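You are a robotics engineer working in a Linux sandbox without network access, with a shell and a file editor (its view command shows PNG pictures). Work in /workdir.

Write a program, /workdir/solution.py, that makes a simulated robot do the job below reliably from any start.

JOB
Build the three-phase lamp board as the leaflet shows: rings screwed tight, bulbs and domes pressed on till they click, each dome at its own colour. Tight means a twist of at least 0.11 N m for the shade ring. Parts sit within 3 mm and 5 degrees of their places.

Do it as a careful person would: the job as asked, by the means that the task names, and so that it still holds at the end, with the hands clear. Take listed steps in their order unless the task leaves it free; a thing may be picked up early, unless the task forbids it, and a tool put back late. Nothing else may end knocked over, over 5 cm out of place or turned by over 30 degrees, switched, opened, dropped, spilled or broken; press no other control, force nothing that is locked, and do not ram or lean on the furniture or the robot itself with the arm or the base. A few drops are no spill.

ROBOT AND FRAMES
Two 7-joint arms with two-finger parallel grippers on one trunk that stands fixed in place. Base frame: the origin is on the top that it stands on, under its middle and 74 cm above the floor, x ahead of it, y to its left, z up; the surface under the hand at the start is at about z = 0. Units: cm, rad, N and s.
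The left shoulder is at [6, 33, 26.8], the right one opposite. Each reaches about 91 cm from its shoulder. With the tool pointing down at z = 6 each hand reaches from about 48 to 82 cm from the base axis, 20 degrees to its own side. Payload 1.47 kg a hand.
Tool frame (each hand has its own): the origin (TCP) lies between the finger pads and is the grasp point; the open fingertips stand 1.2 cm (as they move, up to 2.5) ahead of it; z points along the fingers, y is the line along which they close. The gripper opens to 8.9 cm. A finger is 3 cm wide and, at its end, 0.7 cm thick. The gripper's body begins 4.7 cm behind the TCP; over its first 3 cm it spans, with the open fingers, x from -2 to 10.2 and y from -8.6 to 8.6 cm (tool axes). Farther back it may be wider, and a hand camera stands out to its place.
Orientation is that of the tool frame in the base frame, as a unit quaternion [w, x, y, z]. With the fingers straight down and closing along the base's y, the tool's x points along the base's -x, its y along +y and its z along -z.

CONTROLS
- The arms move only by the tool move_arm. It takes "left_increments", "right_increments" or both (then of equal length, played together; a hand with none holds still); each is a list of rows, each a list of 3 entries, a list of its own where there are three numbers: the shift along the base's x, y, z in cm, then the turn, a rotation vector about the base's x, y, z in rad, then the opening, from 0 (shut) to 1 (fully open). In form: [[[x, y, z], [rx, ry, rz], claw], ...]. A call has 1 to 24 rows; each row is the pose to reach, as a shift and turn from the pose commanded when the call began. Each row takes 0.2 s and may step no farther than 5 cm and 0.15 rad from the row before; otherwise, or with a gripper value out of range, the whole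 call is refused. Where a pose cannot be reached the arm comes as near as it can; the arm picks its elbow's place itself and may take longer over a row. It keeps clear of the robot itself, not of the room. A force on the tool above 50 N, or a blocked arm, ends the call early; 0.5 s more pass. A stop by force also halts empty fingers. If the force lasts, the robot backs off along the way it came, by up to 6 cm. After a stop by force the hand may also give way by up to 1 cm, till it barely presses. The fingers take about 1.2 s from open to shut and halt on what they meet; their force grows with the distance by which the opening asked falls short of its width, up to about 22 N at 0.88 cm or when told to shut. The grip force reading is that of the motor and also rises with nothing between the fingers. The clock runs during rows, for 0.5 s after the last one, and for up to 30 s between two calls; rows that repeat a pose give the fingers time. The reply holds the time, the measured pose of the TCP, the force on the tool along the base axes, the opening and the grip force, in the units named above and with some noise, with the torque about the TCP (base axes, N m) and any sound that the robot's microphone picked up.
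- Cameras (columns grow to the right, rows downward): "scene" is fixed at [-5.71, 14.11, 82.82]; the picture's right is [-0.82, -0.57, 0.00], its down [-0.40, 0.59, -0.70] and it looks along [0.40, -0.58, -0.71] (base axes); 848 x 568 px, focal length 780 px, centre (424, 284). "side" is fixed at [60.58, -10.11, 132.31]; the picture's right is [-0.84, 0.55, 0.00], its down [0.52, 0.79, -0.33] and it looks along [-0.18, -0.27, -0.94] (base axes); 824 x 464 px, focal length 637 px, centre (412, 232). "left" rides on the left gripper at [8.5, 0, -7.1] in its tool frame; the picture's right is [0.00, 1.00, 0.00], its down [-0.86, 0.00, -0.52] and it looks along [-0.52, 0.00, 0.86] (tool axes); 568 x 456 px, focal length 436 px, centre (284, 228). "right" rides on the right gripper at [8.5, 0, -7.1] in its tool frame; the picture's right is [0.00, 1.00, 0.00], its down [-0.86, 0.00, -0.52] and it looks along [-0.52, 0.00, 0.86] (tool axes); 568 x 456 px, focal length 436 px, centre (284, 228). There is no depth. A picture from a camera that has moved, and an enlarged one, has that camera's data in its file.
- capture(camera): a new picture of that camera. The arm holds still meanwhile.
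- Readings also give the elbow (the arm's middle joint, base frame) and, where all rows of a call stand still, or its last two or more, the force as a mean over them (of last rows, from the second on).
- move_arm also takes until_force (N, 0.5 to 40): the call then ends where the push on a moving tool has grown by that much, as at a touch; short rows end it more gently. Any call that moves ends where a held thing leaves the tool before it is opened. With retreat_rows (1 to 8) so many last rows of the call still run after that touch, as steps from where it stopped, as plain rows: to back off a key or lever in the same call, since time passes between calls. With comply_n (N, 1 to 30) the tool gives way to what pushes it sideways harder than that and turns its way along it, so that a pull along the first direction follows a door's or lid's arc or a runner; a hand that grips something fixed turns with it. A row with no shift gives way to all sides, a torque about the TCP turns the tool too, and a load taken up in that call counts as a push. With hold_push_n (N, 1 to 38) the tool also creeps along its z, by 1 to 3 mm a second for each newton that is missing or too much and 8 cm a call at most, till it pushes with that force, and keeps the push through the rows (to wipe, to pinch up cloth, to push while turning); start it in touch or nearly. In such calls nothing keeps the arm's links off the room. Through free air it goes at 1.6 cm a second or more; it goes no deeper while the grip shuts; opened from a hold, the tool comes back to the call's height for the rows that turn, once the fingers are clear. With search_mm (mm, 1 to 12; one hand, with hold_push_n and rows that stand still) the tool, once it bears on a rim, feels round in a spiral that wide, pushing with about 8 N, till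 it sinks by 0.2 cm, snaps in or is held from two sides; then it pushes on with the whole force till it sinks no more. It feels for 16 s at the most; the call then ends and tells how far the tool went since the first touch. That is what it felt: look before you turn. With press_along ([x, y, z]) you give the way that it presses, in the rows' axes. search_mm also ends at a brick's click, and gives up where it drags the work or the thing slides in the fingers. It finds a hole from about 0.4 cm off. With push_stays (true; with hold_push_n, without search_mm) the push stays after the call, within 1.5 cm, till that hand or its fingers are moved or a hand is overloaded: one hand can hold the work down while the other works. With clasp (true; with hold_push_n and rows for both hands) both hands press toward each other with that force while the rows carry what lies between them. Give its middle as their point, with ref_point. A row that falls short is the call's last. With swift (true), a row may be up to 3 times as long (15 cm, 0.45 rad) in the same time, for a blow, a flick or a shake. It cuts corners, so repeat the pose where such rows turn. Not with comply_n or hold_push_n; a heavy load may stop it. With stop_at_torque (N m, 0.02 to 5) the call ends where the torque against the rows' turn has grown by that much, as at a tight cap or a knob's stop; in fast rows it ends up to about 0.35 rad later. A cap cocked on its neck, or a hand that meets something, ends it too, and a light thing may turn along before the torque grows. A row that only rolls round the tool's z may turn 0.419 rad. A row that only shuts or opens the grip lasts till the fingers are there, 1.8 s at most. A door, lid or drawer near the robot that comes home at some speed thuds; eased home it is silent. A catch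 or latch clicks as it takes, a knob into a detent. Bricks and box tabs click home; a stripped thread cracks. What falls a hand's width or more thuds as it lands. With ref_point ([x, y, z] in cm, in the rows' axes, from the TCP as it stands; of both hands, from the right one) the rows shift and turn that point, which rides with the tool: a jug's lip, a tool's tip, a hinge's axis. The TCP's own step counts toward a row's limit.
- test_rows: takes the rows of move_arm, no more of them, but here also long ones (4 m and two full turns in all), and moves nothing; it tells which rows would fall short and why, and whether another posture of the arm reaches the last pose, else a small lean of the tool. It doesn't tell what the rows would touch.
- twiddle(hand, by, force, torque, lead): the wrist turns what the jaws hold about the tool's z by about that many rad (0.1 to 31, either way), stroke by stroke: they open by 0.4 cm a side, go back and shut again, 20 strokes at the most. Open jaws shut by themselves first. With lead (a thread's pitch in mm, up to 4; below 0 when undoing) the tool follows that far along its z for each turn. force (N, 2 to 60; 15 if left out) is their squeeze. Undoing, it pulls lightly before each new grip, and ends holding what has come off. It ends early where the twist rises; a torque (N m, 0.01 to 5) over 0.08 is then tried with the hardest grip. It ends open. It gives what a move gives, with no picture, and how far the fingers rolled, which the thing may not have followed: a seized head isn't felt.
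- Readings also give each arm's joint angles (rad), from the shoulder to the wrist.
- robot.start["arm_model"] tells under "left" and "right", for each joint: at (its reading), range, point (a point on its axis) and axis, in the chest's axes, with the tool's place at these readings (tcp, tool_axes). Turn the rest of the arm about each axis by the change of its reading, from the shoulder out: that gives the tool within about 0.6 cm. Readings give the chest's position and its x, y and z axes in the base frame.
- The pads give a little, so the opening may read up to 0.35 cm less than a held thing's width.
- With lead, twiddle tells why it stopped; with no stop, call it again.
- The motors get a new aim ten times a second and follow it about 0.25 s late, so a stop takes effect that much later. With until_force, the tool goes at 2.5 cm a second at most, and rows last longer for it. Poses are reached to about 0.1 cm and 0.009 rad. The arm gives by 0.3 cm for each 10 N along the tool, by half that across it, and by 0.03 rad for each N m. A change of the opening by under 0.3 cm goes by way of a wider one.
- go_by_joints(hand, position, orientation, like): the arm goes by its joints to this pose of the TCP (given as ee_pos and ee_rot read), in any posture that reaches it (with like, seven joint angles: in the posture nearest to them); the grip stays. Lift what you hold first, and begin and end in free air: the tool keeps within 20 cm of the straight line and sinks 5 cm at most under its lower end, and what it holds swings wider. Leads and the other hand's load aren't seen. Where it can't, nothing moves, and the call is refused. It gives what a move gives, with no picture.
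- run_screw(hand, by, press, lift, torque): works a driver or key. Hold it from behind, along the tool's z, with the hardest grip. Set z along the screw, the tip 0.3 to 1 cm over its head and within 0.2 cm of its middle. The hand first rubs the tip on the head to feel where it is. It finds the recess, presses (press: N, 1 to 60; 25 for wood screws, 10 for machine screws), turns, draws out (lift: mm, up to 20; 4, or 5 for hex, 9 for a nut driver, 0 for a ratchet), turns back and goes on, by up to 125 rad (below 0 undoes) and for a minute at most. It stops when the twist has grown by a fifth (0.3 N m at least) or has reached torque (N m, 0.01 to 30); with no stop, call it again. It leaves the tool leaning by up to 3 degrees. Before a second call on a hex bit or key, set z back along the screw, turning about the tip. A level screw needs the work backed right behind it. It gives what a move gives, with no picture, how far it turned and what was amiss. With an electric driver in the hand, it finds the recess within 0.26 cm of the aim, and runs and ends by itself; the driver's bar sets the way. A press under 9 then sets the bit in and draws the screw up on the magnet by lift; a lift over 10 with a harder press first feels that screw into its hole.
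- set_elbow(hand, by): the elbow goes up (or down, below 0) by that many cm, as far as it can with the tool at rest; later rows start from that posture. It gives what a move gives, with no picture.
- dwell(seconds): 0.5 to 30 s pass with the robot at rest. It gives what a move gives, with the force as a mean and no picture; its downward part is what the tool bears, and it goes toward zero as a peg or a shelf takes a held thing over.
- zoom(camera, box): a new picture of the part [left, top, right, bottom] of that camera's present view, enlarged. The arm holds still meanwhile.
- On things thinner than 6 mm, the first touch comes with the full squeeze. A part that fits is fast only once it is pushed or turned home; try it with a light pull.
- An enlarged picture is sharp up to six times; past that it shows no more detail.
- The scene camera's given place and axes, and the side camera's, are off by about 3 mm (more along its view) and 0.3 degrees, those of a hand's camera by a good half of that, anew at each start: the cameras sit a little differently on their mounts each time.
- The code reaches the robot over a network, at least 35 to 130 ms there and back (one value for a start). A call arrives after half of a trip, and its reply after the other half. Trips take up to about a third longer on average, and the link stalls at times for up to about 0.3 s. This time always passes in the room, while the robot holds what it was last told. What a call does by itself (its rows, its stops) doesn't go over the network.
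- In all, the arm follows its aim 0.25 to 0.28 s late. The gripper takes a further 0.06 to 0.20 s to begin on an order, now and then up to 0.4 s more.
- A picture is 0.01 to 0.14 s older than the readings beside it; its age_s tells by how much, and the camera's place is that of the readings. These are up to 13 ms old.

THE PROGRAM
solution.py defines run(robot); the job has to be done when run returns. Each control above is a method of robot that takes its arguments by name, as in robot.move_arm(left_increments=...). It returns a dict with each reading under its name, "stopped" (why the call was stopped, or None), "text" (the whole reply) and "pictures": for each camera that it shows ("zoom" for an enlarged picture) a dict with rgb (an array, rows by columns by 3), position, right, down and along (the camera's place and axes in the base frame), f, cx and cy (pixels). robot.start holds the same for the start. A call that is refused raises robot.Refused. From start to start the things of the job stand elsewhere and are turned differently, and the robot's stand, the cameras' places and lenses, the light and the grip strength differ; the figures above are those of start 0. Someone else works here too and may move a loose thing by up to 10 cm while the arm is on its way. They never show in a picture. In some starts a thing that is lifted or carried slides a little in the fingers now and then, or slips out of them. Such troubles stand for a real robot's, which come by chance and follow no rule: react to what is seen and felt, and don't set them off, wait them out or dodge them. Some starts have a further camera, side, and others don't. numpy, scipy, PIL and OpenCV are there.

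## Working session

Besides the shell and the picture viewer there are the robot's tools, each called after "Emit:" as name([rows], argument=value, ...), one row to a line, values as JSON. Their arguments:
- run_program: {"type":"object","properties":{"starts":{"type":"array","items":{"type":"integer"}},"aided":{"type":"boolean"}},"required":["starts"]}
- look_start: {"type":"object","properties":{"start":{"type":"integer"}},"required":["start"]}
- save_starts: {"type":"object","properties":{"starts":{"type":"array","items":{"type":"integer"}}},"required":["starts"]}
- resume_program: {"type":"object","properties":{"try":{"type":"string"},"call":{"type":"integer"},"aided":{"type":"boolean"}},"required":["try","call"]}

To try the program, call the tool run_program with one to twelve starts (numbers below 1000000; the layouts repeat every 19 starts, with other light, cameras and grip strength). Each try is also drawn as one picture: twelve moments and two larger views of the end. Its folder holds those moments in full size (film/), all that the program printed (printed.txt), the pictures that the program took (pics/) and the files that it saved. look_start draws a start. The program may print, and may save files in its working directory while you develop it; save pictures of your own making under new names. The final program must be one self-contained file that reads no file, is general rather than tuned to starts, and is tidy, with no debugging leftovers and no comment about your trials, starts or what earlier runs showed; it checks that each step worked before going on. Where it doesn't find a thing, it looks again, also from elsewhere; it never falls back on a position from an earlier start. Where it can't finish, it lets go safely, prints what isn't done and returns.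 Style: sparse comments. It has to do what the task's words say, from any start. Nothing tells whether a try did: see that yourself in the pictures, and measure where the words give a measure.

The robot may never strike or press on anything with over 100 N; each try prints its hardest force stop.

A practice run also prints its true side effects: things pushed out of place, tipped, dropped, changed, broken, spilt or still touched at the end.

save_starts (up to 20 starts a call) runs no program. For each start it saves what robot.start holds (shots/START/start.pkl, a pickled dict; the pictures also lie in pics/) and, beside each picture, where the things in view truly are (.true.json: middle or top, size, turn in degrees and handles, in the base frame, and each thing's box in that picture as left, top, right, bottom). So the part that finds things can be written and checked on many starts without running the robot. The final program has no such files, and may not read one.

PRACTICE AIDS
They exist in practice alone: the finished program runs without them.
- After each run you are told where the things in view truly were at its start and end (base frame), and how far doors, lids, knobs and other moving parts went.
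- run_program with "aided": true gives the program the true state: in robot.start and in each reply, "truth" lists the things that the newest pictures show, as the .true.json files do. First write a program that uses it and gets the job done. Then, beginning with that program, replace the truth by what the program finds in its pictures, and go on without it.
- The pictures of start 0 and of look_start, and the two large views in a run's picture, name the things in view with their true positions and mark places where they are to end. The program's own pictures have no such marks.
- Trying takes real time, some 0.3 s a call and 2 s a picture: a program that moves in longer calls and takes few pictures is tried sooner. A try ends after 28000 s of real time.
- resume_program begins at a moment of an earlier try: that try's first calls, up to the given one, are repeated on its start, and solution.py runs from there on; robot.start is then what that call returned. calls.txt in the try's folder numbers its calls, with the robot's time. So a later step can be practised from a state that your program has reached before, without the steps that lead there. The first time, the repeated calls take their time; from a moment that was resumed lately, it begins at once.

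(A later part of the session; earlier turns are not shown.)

View /workdir/v/m1.png

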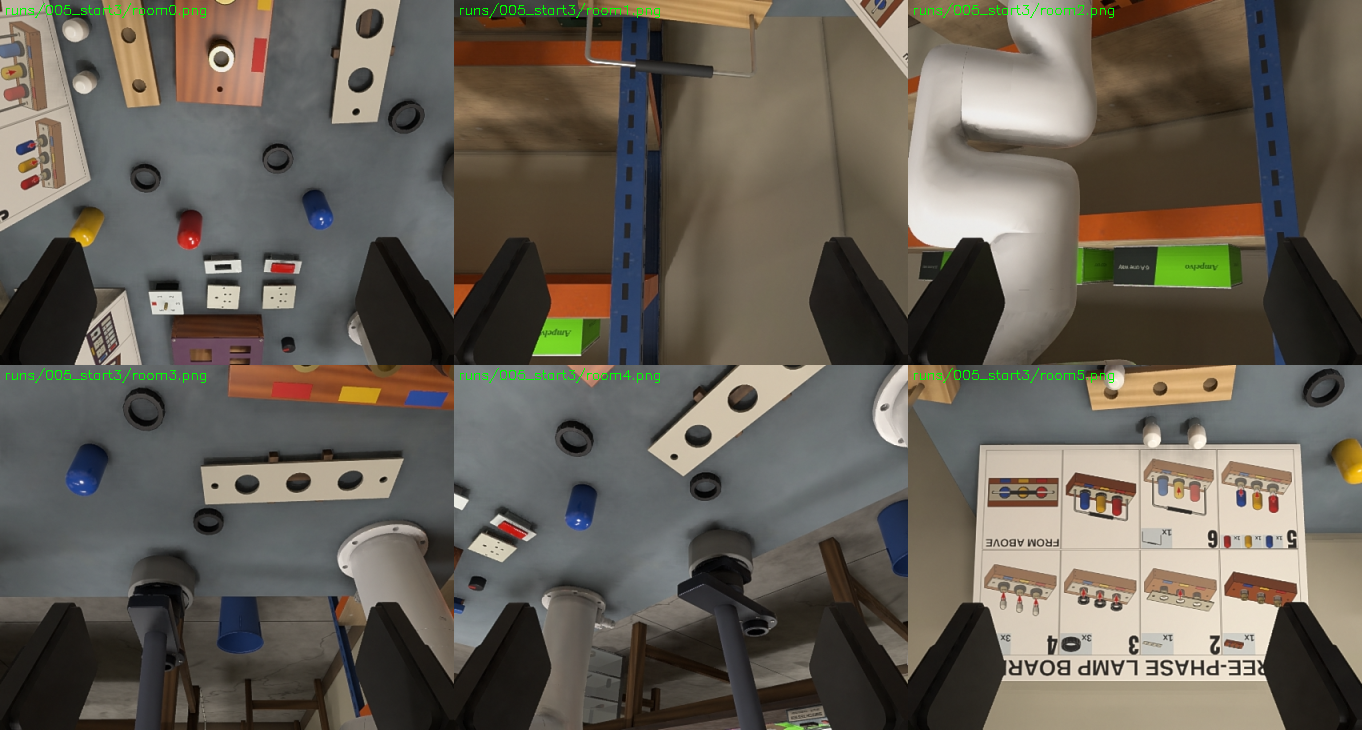

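```bash
cd /workdir && ls && cat build.py && cat src/m1_base.py
```

```text
build.py
exp.py
geo.py
kin0.py
lib0.py
mont.py
pics
runs
shots
solution.py
sph.py
src
start0
t2.py
t_plan.py
v
import sys,re
mode=sys.argv[1]
files={'truth':'m1_base dev_truth m2_arm dev_eyes m5_job','dev':'m1_base dev_truth m2_arm m3_fit m4_eyes m5_job','final':'m1_base m2_arm m3_fit m4_eyes m5_job'}[mode].split()
s=''.join(open(f'src/{f}.py').read() for f in files)
if mode=='final':
    s='\n'.join(l for l in s.split('\n') if not l.rstrip().endswith('#D'))
if 'nodump' in sys.argv: s=s.replace("'dump': True","'dump': False")
open('solution.py','w').write(s); compile(s,'solution.py','exec'); print(len(s.split('\n')),'lines')
"""Builds the three-phase lamp board: plate, shade rings, bulbs, domes, guard bow.

Lengths are in cm. A thing's frame has its origin in the middle of its underside,
x along its length and z up.
"""
from dataclasses import dataclass, field

import cv2
import numpy as np
from scipy import ndimage
from scipy.sparse.csgraph import dijkstra
from scipy.spatial.transform import Rotation

HANDS = ('left', 'right')
OTHER = {'left': 'right', 'right': 'left'}
UP = np.array([0.0, 0.0, 1.0])
FULL_WIDTH = 8.89
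CAMERA_AT = np.array([8.5, 0.0, -7.1])
CAMERA_ALONG = np.array([-0.517, 0.0, 0.856])

HOLDERS = (-6.0, 0.0, 6.0)
BOARD_TOP, COLLAR_TOP, HOLDER_TOP = 4.0, 5.7, 7.0
BOW_SPAN, BOW_BAR = 9.8, 11.6
HEIGHT = {'plate': 0.4, 'ring': 1.2, 'bulb': 4.65, 'dome': 5.7, 'bow': 12.3}

# Upright prisms round each thing: shift along it, half length, half width, rounding, height.
SOLIDS = {
    'board': [(0, 11.5, 4.8, 0, 4.4)] + [(x, 0, 0, 1.4, HOLDER_TOP) for x in HOLDERS],
    'plate': [(0, 11.2, 2.8, 0, 0.4)],
    'ring': [(0, 0, 0, 2.0, 1.2)],
    'bulb': [(0, 0, 0, 1.1, 4.7)],
    'dome': [(0, 0, 0, 1.7, 5.7)],
    'bow': [(0, 9.5, 0, 0.7, 12.3)],
    'stand': [(0, 11.5, 2.5, 0, 3.6)],
}


class Trouble(Exception):
    """A step went wrong and may be tried again."""


def turn(vector):
    return Rotation.from_rotvec(vector).as_matrix()


def rotvec(matrix):
    return Rotation.from_matrix(matrix).as_rotvec()


def rz(angle):
    return turn([0.0, 0.0, angle])


def wrap(angle):
    return (angle + np.pi) % (2 * np.pi) - np.pi


def norm(vectors):
    return np.linalg.norm(vectors, axis=-1)


def unit(vectors):
    return vectors / np.maximum(norm(vectors), 1e-9)[..., None]


def heading_of(rot):
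    return np.arctan2(rot[1, 0], rot[0, 0])


def facing(heading, pitch=0.0, roll=0.0):
    """Tool pointing down with its camera towards the heading, then leaned about its y and x."""
    return rz(heading) @ np.diag([1.0, -1.0, -1.0]) @ turn([0, pitch, 0]) @ turn([roll, 0, 0])


def headings(count):
    return np.arange(count) * 2 * np.pi / count


def fingertip(width):
    """How far the fingertips stand ahead of the TCP."""
    return np.sqrt(30.25 - (width / 2 - 0.9) ** 2) - 3.0


@dataclass(eq=False)
class Thing:
    kind: str
    pos: np.ndarray
    rot: np.ndarray = field(default_factory=lambda: np.eye(3))
    colour: str = ''

    def at(self, points):
        return self.pos + np.asarray(points, float) @ self.rot.T

    def upright(self):
        return abs(self.rot[2, 2]) > 0.9

    def solids(self):
        if not self.upright():
            reach = max(HEIGHT[self.kind] / 2, SOLIDS[self.kind][0][1])
            return [(*self.at([0, 0, HEIGHT[self.kind] / 2])[:2], 0, 0, 0, reach, 3.4)]
        return [(*self.at([x, 0, 0])[:2], heading_of(self.rot), length, width, rounding, self.pos[2] + height)
                for x, length, width, rounding, height in SOLIDS[self.kind]]


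class Room:
    """What the arms must keep off. Until it has been seen, it is taken to be narrow."""
    LEAN = 0.54

    def __init__(self):
        self.right_edge = -41.0
        self.far_wall = 66.0
        self.leaflets = [(-200.0, 200.0, 45.0)]
        self.things = []

    def all(self, kind):
        return [thing for thing in self.things if thing.kind == kind]

    def gap(self, points, skip=()):
        """Distance of each point from the nearest obstacle other than the table."""
        x, y, z = np.moveaxis(points, -1, 0)
        gap = np.minimum(np.minimum(y - self.right_edge + 4.5, self.far_wall - x), x + 32)
        for low, high, foot in self.leaflets:
            ahead = (foot + self.LEAN * z - x) / np.hypot(1, self.LEAN)
            beside = np.maximum(low - y, y - high)
            gap = np.minimum(gap, outside(ahead, beside, z - 27))
        solids = [solid for thing in self.things if thing not in skip for solid in thing.solids()]
        low = z < 22
        if solids and low.any():
            cx, cy, yaw, length, width, rounding, top = np.array(solids).T
            dx, dy = x[low, None] - cx, y[low, None] - cy
            along = np.abs(dx * np.cos(yaw) + dy * np.sin(yaw)) - length
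            across = np.abs(dy * np.cos(yaw) - dx * np.sin(yaw)) - width
            distance = outside(outside(along, across) - rounding, z[low, None] - top)
            gap[low] = np.minimum(gap[low], distance.min(1))
        return gap


def outside(*excess):
    """Signed distance from a box, given how far a point lies beyond each pair of its faces."""
    excess = np.array(np.broadcast_arrays(*excess))
    return np.sqrt((np.maximum(excess, 0) ** 2).sum(0)) + np.minimum(excess.max(0), 0)
```

```bash
cd /workdir && cat src/m2_arm.py
```

```text
# ---------------------------------------------------------------- arms

def beads(first, last, count):
    return np.linspace(first, last, count)


# Balls (x, y, z, radius) round the right arm's links, from its shoulder, with all joints at zero.
LINKS = [
    np.vstack([beads((0, 0, -24, 5), (0, 0, -12, 4.8), 4), beads((-2, 0, -27, 6.5), (0, 0, -28, 6.5), 2)]),
    np.vstack([beads((0, -1, -8, 4.8), (0, -1, 0, 5.3), 3), (0, 4, 0, 5)]),
    np.vstack([beads((0, 8.5, 0, 5.3), (0, 8.5, 11, 4.8), 4), beads((0, 4, 13, 4.8), (0, -0.5, 17, 5), 3)]),
    np.vstack([beads((1, 0, 22, 4.7), (5.25, 2.5, 29.3, 4.7), 3), (5.25, -4, 29.3, 4.6)]),
    np.vstack([beads((5.25, -9, 29.3, 4.6), (-2.5, -9, 40, 4.4), 4),
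               (-2.5, -4, 41, 4.4), (-2.5, 1, 38, 4.5), (-2.5, 0, 46, 4.4)]),
    np.vstack([beads((-2.5, -1, 50, 4.2), (-2.5, -7, 57, 3.3), 3), (-2.5, -7, 63.5, 4.2)]),
    np.vstack([beads((-2.5, 2, 63.5, 4.5), (-10.1, 0, 63.5, 4.4), 3),
               beads((-10.1, 0, 60.5, 4.2), (-10.1, 0, 70, 4.2), 3)]),
]
MAST = np.vstack([(0, 0, 1.5, 5), beads((-5, 0, 8, 3), (5, 0, 8, 3), 5),
                  beads((-0.5, 0, 10, 2.6), (-17, 0, 66, 2.6), 19), (-15, 0, 72, 11)])


def gripper_balls(width):
    """Balls (x, y, z, radius, distance to keep) round the gripper, in the tool frame."""
    half, tip = width / 2, fingertip(width)
    side = [(x, half + 0.3, tip - 0.4, 0.4, 0.2) for x in (-1.15, 0, 1.15)]
    side += [(x, half + 0.6, tip - z, 0.7, 0.2) for x in (-0.9, 0, 0.9) for z in (1.6, 2.6, 3.6)]
    side += [(x, half + 1.3, tip - 4.6, 1.3, 0.4) for x in (-0.7, 0.7)]
    side += [(0, 2.2 + 0.42 * width, -4.0, 1.8, 0.5), (0, 3.6 + 0.35 * width, -6.0, 2.0, 0.5),
             (0, 2.3, -7.4, 3.0, 0.5), (0, 1.6, -11, 3.8, 0.6), (0, 1.5, -15.5, 4.3, 0.8)]
    side = np.array(side)
    middle = [(-3.9, 0, -9.9, 2.2, 0.6), (8.7, 0, -8, 2.3, 0.6), (6, 0, -10.5, 1.8, 0.6), (3.8, 0, -12.5, 1.8, 0.6)]
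    return np.vstack([side, side * [1, -1, 1, 1, 1], middle])


class Arm:
    """Kinematics of one arm, for many postures at once."""

    def __init__(self, model, chest, axes, sign):
        self.sign = sign
        self.low, self.high = np.array(model['range']).T
        self.set_joints(np.array(model['point']) @ axes + chest, unit(np.array(model['axis']) @ axes))
        self.tcp = np.array(model['tcp']) @ axes + chest
        self.tool = Rotation.from_matrix((np.array(model['tool_axes']) @ axes).T).as_matrix()
        zero = -np.array([model['at']])
        (self.tcp,), (self.tool,), (points,), (spins,) = self.chain(zero)
        self.set_joints(points, spins)
        self.link_of = np.concatenate([[k] * len(balls) for k, balls in enumerate(LINKS)])
        self.links = np.vstack(LINKS) * [1, sign, 1, 1] + [*points[0], 0]

    def set_joints(self, points, axes):
        self.points, self.axes = points, axes
        self.cross = np.array([np.cross(np.eye(3), axis) for axis in axes])

    def frames(self, q):
        rot = np.tile(np.eye(3), (len(q), 8, 1, 1))
        shift = np.zeros((len(q), 8, 3))
        for k, (point, cross) in enumerate(zip(self.points, self.cross)):
            angle = q[:, k, None, None]
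            rot[:, k + 1] = rot[:, k] @ (np.eye(3) + np.sin(angle) * cross + (1 - np.cos(angle)) * (cross @ cross))
            shift[:, k + 1] = shift[:, k] + (rot[:, k] - rot[:, k + 1]) @ point
        return rot, shift

    def chain(self, q):
        """The TCP, the tool's axes, and a point on and the direction of each joint's axis."""
        rot, shift = self.frames(q)
        points = np.einsum('nkij,kj->nki', rot[:, :7], self.points) + shift[:, :7]
        axes = np.einsum('nkij,kj->nki', rot[:, :7], self.axes)
        return rot[:, 7] @ self.tcp + shift[:, 7], rot[:, 7] @ self.tool, points, axes

    def solve(self, pos, rot, q, elbow_give=1.0, rounds=25):
        """Postures near q that reach the poses, and which of them do."""
        q = np.array(q, float)
        give = np.array([1, 1, elbow_give, 1, 1, 1, 1])
        for _ in range(rounds):
            tcp, tool, points, axes = self.chain(q)
            error = np.hstack([pos - tcp, 30 * rotvec(rot @ tool.transpose(0, 2, 1))])
            jac = np.concatenate([np.cross(axes, tcp[:, None] - points), 30 * axes], 2) * give[:, None]
            gram = jac.transpose(0, 2, 1) @ jac + 0.3 * np.eye(6)
            step = (jac @ np.linalg.solve(gram, error[..., None]))[..., 0] * give
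            q += step / np.maximum(1, np.abs(step).max(1, keepdims=True) / 0.5)
        q[:, ::2] = wrap(q[:, ::2])
        return q, (norm(error) < 0.02) & (self.slack(q) > 0.06)

    def slack(self, q):
        return np.minimum(np.minimum(q - self.low, self.high - q).min(-1), q[..., 3] - 0.3)

    def seeds(self, pos, rot, swivel):
        wrist = pos - 25 * rot[:, :, 2] - self.points[0]
        bearing = np.arctan2(wrist[:, 1], wrist[:, 0])
        reach = np.clip(norm(wrist) / 70, 0, 1)
        q = np.zeros((len(pos), 7))
        q[:, 0], q[:, 1], q[:, 2] = self.sign * bearing - swivel, 1.8 * reach - 1.2, swivel
        q[:, 3], q[:, 5] = 3.3 - 2.2 * reach, 1.1
        q[:, 6] = wrap(self.sign * (bearing - np.arctan2(rot[:, 1, 0], rot[:, 0, 0])))
        return q

    def balls(self, q, width, load=None):
        """Centres for each posture, radii and distances to keep: the links first, then the hand."""
        rot, shift = self.frames(q)
        hand = gripper_balls(width) if load is None else np.vstack([gripper_balls(width), load])
        link_of = np.r_[self.link_of, [7] * len(hand)]
        local = np.vstack([self.links[:, :3], hand[:, :3] @ self.tool.T + self.tcp])
        centres = np.einsum('nmij,mj->nmi', rot[:, link_of], local) + shift[:, link_of]
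        return centres, np.r_[self.links[:, 3], hand[:, 3]], np.r_[[1.5] * len(self.links), hand[:, 4]], link_of


def spacing(first, second):
    """Distances between two batches of point sets."""
    square = (first ** 2).sum(-1)[..., None] + (second ** 2).sum(-1)[..., None, :]
    return np.sqrt(np.maximum(square - 2 * first @ np.swapaxes(second, -1, -2), 0))


@dataclass(eq=False)
class Plan:
    """A posture from which the tool can go straight to the pose of index `choice`."""
    hand: str
    choice: int
    q: np.ndarray
    score: float


class Body:
    """The robot: its readings, and moves that keep clear of the room."""
    SWIVELS = (0.0, 0.5, -0.5, 1.0, -1.0, 1.6, -1.6)
    PACE = np.array([1.0, 1.0, 0.8, 0.8, 0.5, 0.5, 0.2])

    def __init__(self, robot, room):
        self.robot, self.room = robot, room
        self.state = dict(robot.start)
        chest, axes = np.array(self.state['chest position']), np.array(self.state['chest axes'])
        self.arms = {hand: Arm(self.state['arm_model'][hand], chest, axes, sign)
                     for hand, sign in zip(HANDS, (-1, 1))}
        self.claw = {hand: min(1.0, self.width(hand) / FULL_WIDTH) for hand in HANDS}
        self.load = dict.fromkeys(HANDS)
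        self.rest = {}
        self.heard = ''
        self.random = np.random.default_rng(0)

    def pos(self, hand):
        return np.array(self.state[hand + '_ee_pos'], float)

    def rot(self, hand):
        return Rotation.from_quat(np.roll(self.state[hand + '_ee_rot'], -1)).as_matrix()

    def joints(self, hand):
        return np.array(self.state[hand + '_joint angles'], float)

    def width(self, hand):
        return self.state[hand + '_gripper_width']

    def twist(self, hand):
        return self.state[hand + '_moment'][2]

    def call(self, control, **arguments):
        reply = getattr(self.robot, control)(**arguments)
        self.state.update(reply)
        self.heard += ' ' + str(reply.get('heard') or '')
        trace(self, control, arguments, reply)  #D
        return reply

    # -- planning

    def clearance(self, hand, q, width, load=None, skip=(), other=None, least=0.0):
        """For each posture, the smallest gap as a multiple of the distance to keep."""
        centres, radius, keep, link = self.arms[hand].balls(q, width, load)
        base, base_radius = centres[:, link <= 2], radius[link <= 2]
        ends = link >= 5
        own = (spacing(centres[:, ends], base) - base_radius).min(2) - radius[ends]
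        centres, radius, keep = centres[:, link > 0], radius[link > 0], np.maximum(keep[link > 0], least)
        gap = self.room.gap(centres, skip)
        gap = np.minimum(gap, np.where(keep > 0.3, centres[..., 2], centres[..., 2] + 0.6))
        gap = np.minimum(gap, (spacing(centres, MAST[:, :3]) - MAST[:, 3]).min(2) - 0.5)
        partner = OTHER[hand]
        other = self.joints(partner) if other is None else other
        (fixed,), fixed_radius, _, _ = self.arms[partner].balls(other[None], self.width(partner), self.load[partner])
        gap = np.minimum(gap, (spacing(centres, fixed) - fixed_radius).min(2) - 1.5)
        return np.minimum(((gap - radius) / keep).min(1), 1 + own.min(1))

    def plans(self, hand, poses, width, rise=0.0, load=None, skip=(), costs=None, other=None):
        """Ways to stand `rise` above one of the poses and come down to it, the best first."""
        arm = self.arms[hand]
        choice = np.repeat(np.arange(len(poses)), len(self.SWIVELS))
        swivel = np.tile(self.SWIVELS, len(poses))
        pos, rot = (np.array(column)[choice] for column in zip(*poses))
        rise = np.broadcast_to(rise, len(poses))[choice]
        q, good = arm.solve(pos, rot, arm.seeds(pos, rot, swivel), elbow_give=0.05)
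        clear, slack = np.full(len(q), 3.0), arm.slack(q)
        for share in np.linspace(0, 1, 4) if rise.any() else [1]:
            if not good.any():
                return []
            k = np.flatnonzero(good)
            lifted, reached = arm.solve(pos[k] + share * rise[k, None] * UP, rot[k], q[k], rounds=6)
            gap = self.clearance(hand, lifted, width, load if share == 1 else None, skip, other)
            clear[k], slack[k] = np.minimum(clear[k], gap), np.minimum(slack[k], arm.slack(lifted))
            good[k] = reached & (clear[k] > 1) & (np.abs(lifted - q[k]).max(1) < 0.6)
            q[k] = lifted
        score = clear + 2 * np.minimum(slack, 0.4) - 0.4 * np.abs(q[:, 2])
        score -= 0.25 * norm((q - self.joints(hand)) * self.PACE)
        if costs is not None:
            score -= np.asarray(costs)[choice]
        return [Plan(hand, choice[k], q[k], score[k]) for k in np.argsort(-score) if good[k]]

    def edge_is_clear(self, hand, first, last):
        count = 3 + int(norm((last - first) * self.PACE) / 0.03)
        q = np.linspace(first, last, count)
        gap = self.clearance(hand, q, self.width(hand), self.load[hand], least=1.0)
        share = np.linspace(0, 1, count)
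        need = np.minimum(1, np.minimum(gap[0] + share, gap[-1] + 1 - share) - 0.1)
        return bool((gap >= need).all())

    def route(self, hand, goal, detour=False):
        """Postures that lead to the goal, by way of higher ones where the straight way is not free."""
        arm, start = self.arms[hand], self.joints(hand)
        if not detour and self.edge_is_clear(hand, start, goal):
            return [goal]
        ends = np.array([start, goal])
        tcp, tool, _, _ = arm.chain(ends)
        count = 160
        share = self.random.choice([0.0, 1.0, 0.3, 0.5, 0.7], count)[:, None]
        guess = start + share * (goal - start)
        guess[:, 2] += self.random.normal(0, 0.3, count)
        spread = self.random.choice([0.0, 0.4, 1.0], count)[:, None]
        pos = tcp[0] + share * (tcp[1] - tcp[0]) + spread * self.random.normal(0, 12, (count, 3)) * [1, 1, 0]
        pos[:, 2] += self.random.uniform(2, 10 + 15 * spread[:, 0])
        vias, good = arm.solve(pos, arm.chain(guess)[1], guess, elbow_give=0.3, rounds=12)
        good &= self.clearance(hand, vias, self.width(hand), self.load[hand], least=1.0) > 1.3
        nodes = np.vstack([ends, vias[good]])
        cost = norm((nodes[:, None] - nodes) * self.PACE) + 0.15
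        cost[0, 1] = cost[1, 0] = 0
        checked = set()
        for _ in range(250):
            before = dijkstra(cost, indices=0, return_predecessors=True)[1]
            if before[1] < 0:
                break
            path = [1]
            while path[0]:
                path.insert(0, before[path[0]])
            for edge in zip(path, path[1:]):
                if edge not in checked and not self.edge_is_clear(hand, *nodes[list(edge)]):
                    cost[edge] = cost[edge[::-1]] = 0
                    break
                checked.add(edge)
            else:
                return list(nodes[path[1:]])
        return None

    # -- moving

    def travel(self, hand, goal):
        """Go through free air to a posture; False if no way is found."""
        for attempt in range(3):
            path = self.route(hand, goal, detour=attempt > 0)
            try:
                for q in path or []:
                    self.swing(hand, q)
            except self.robot.Refused as refusal:  #D
                print('   refused', hand, np.round(q, 2), refusal)  #D
                continue  #D
            except self.robot.Refused:
                continue
            if path:
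                return True
        return False

    def swing(self, hand, goal):
        """Short steps, so that the arm keeps to the checked line between its postures."""
        arm, start = self.arms[hand], self.joints(hand)
        count = int(np.abs(goal - start)[:6].max() / 0.6) + 1
        steps = np.linspace(start, goal, count + 1)[1:]
        for q, pos, rot in zip(steps, *arm.chain(steps)[:2]):
            orientation = np.roll(Rotation.from_matrix(rot).as_quat(), 1)
            reply = self.call('go_by_joints', hand=hand, position=pos.tolist(),
                              orientation=orientation.tolist(), like=q.tolist())
            if reply['stopped']:
                raise Trouble(reply['stopped'])
            if np.abs(self.joints(hand) - q).max() > 0.3:
                raise Trouble('the arm took another posture than planned')

    def take(self, plans, target=None):
        """Travel to the first plan that works; with `target`, its pose must be in straight reach."""
        for plan in plans[:1] + plans[1::4][:5]:
            self.make_way(plan.hand)
            if self.travel(plan.hand, plan.q) and (target is None or self.in_reach(plan.hand, *target[plan.choice])):
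                return plan
        raise Trouble('no free way there')

    def in_reach(self, hand, pos, rot):
        rows = self.rows(hand, pos, rot, 2.0, 0.14)
        reply = self.robot.test_rows(**{hand + '_increments': rows})
        if any('fall short' in key for key in reply): print('   test_rows', reply['text'])  #D
        return not any('fall short' in key and value for key, value in reply.items())

    def choose_rest(self):
        for hand, y in zip(HANDS, (38, -33)):
            poses = [(np.array([x, y, z]), facing(h)) for x, z in ((24, 58), (30, 55)) for h in headings(8)]
            costs = [0.0] * 8 + [0.5] * 8
            plans = self.plans(hand, poses, FULL_WIDTH, costs=costs, other=np.zeros(7))
            self.rest[hand] = min(plans[:12], key=lambda plan: abs(plan.q[2]) + 0.2 * abs(plan.q[6])).q

    def park(self, hand):
        if np.abs(self.joints(hand) - self.rest[hand]).max() > 0.15 and not self.travel(hand, self.rest[hand]):
            raise Trouble(f'the {hand} arm cannot get out of the way')

    def make_way(self, hand):
        if self.load[OTHER[hand]] is None:
            self.park(OTHER[hand])

    def rows(self, hand, pos, rot, step, turn_step):
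        shift, spin = pos - self.pos(hand), rotvec(rot @ self.rot(hand).T)
        count = int(np.clip(np.ceil(max(norm(shift) / step, norm(spin) / turn_step)), 1, 24))
        return [[(shift * k / count).tolist(), (spin * k / count).tolist(), self.claw[hand]]
                for k in range(1, count + 1)]

    def play(self, hand, rows, **options):
        """Run rows; True if they ended early at a touch or torque that was asked for."""
        reply = self.call('move_arm', **{hand + '_increments': rows}, **options)
        stopped = reply['stopped'] or ''
        if stopped and not any(words in stopped for words in ('asked', 'sank', 'search')):
            raise Trouble(stopped)
        return bool(stopped)

    def move(self, hand, pos, rot=None, step=2.0, **options):
        rot = self.rot(hand) if rot is None else rot
        return self.play(hand, self.rows(hand, pos, rot, step, 0.14), **options)

    def settle(self, hand, pos, rot, within=0.06):
        for _ in range(4):
            error = pos - self.pos(hand)
            if norm(error * [1, 1, 0.4]) < within and norm(rotvec(rot @ self.rot(hand).T)) < 0.012:
                return
            self.move(hand, pos, rot)

    def set_width(self, hand, width):
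        self.claw[hand] = float(np.clip(width / FULL_WIDTH, 0, 1))
        self.play(hand, [[[0, 0, 0], [0, 0, 0], self.claw[hand]]])
```

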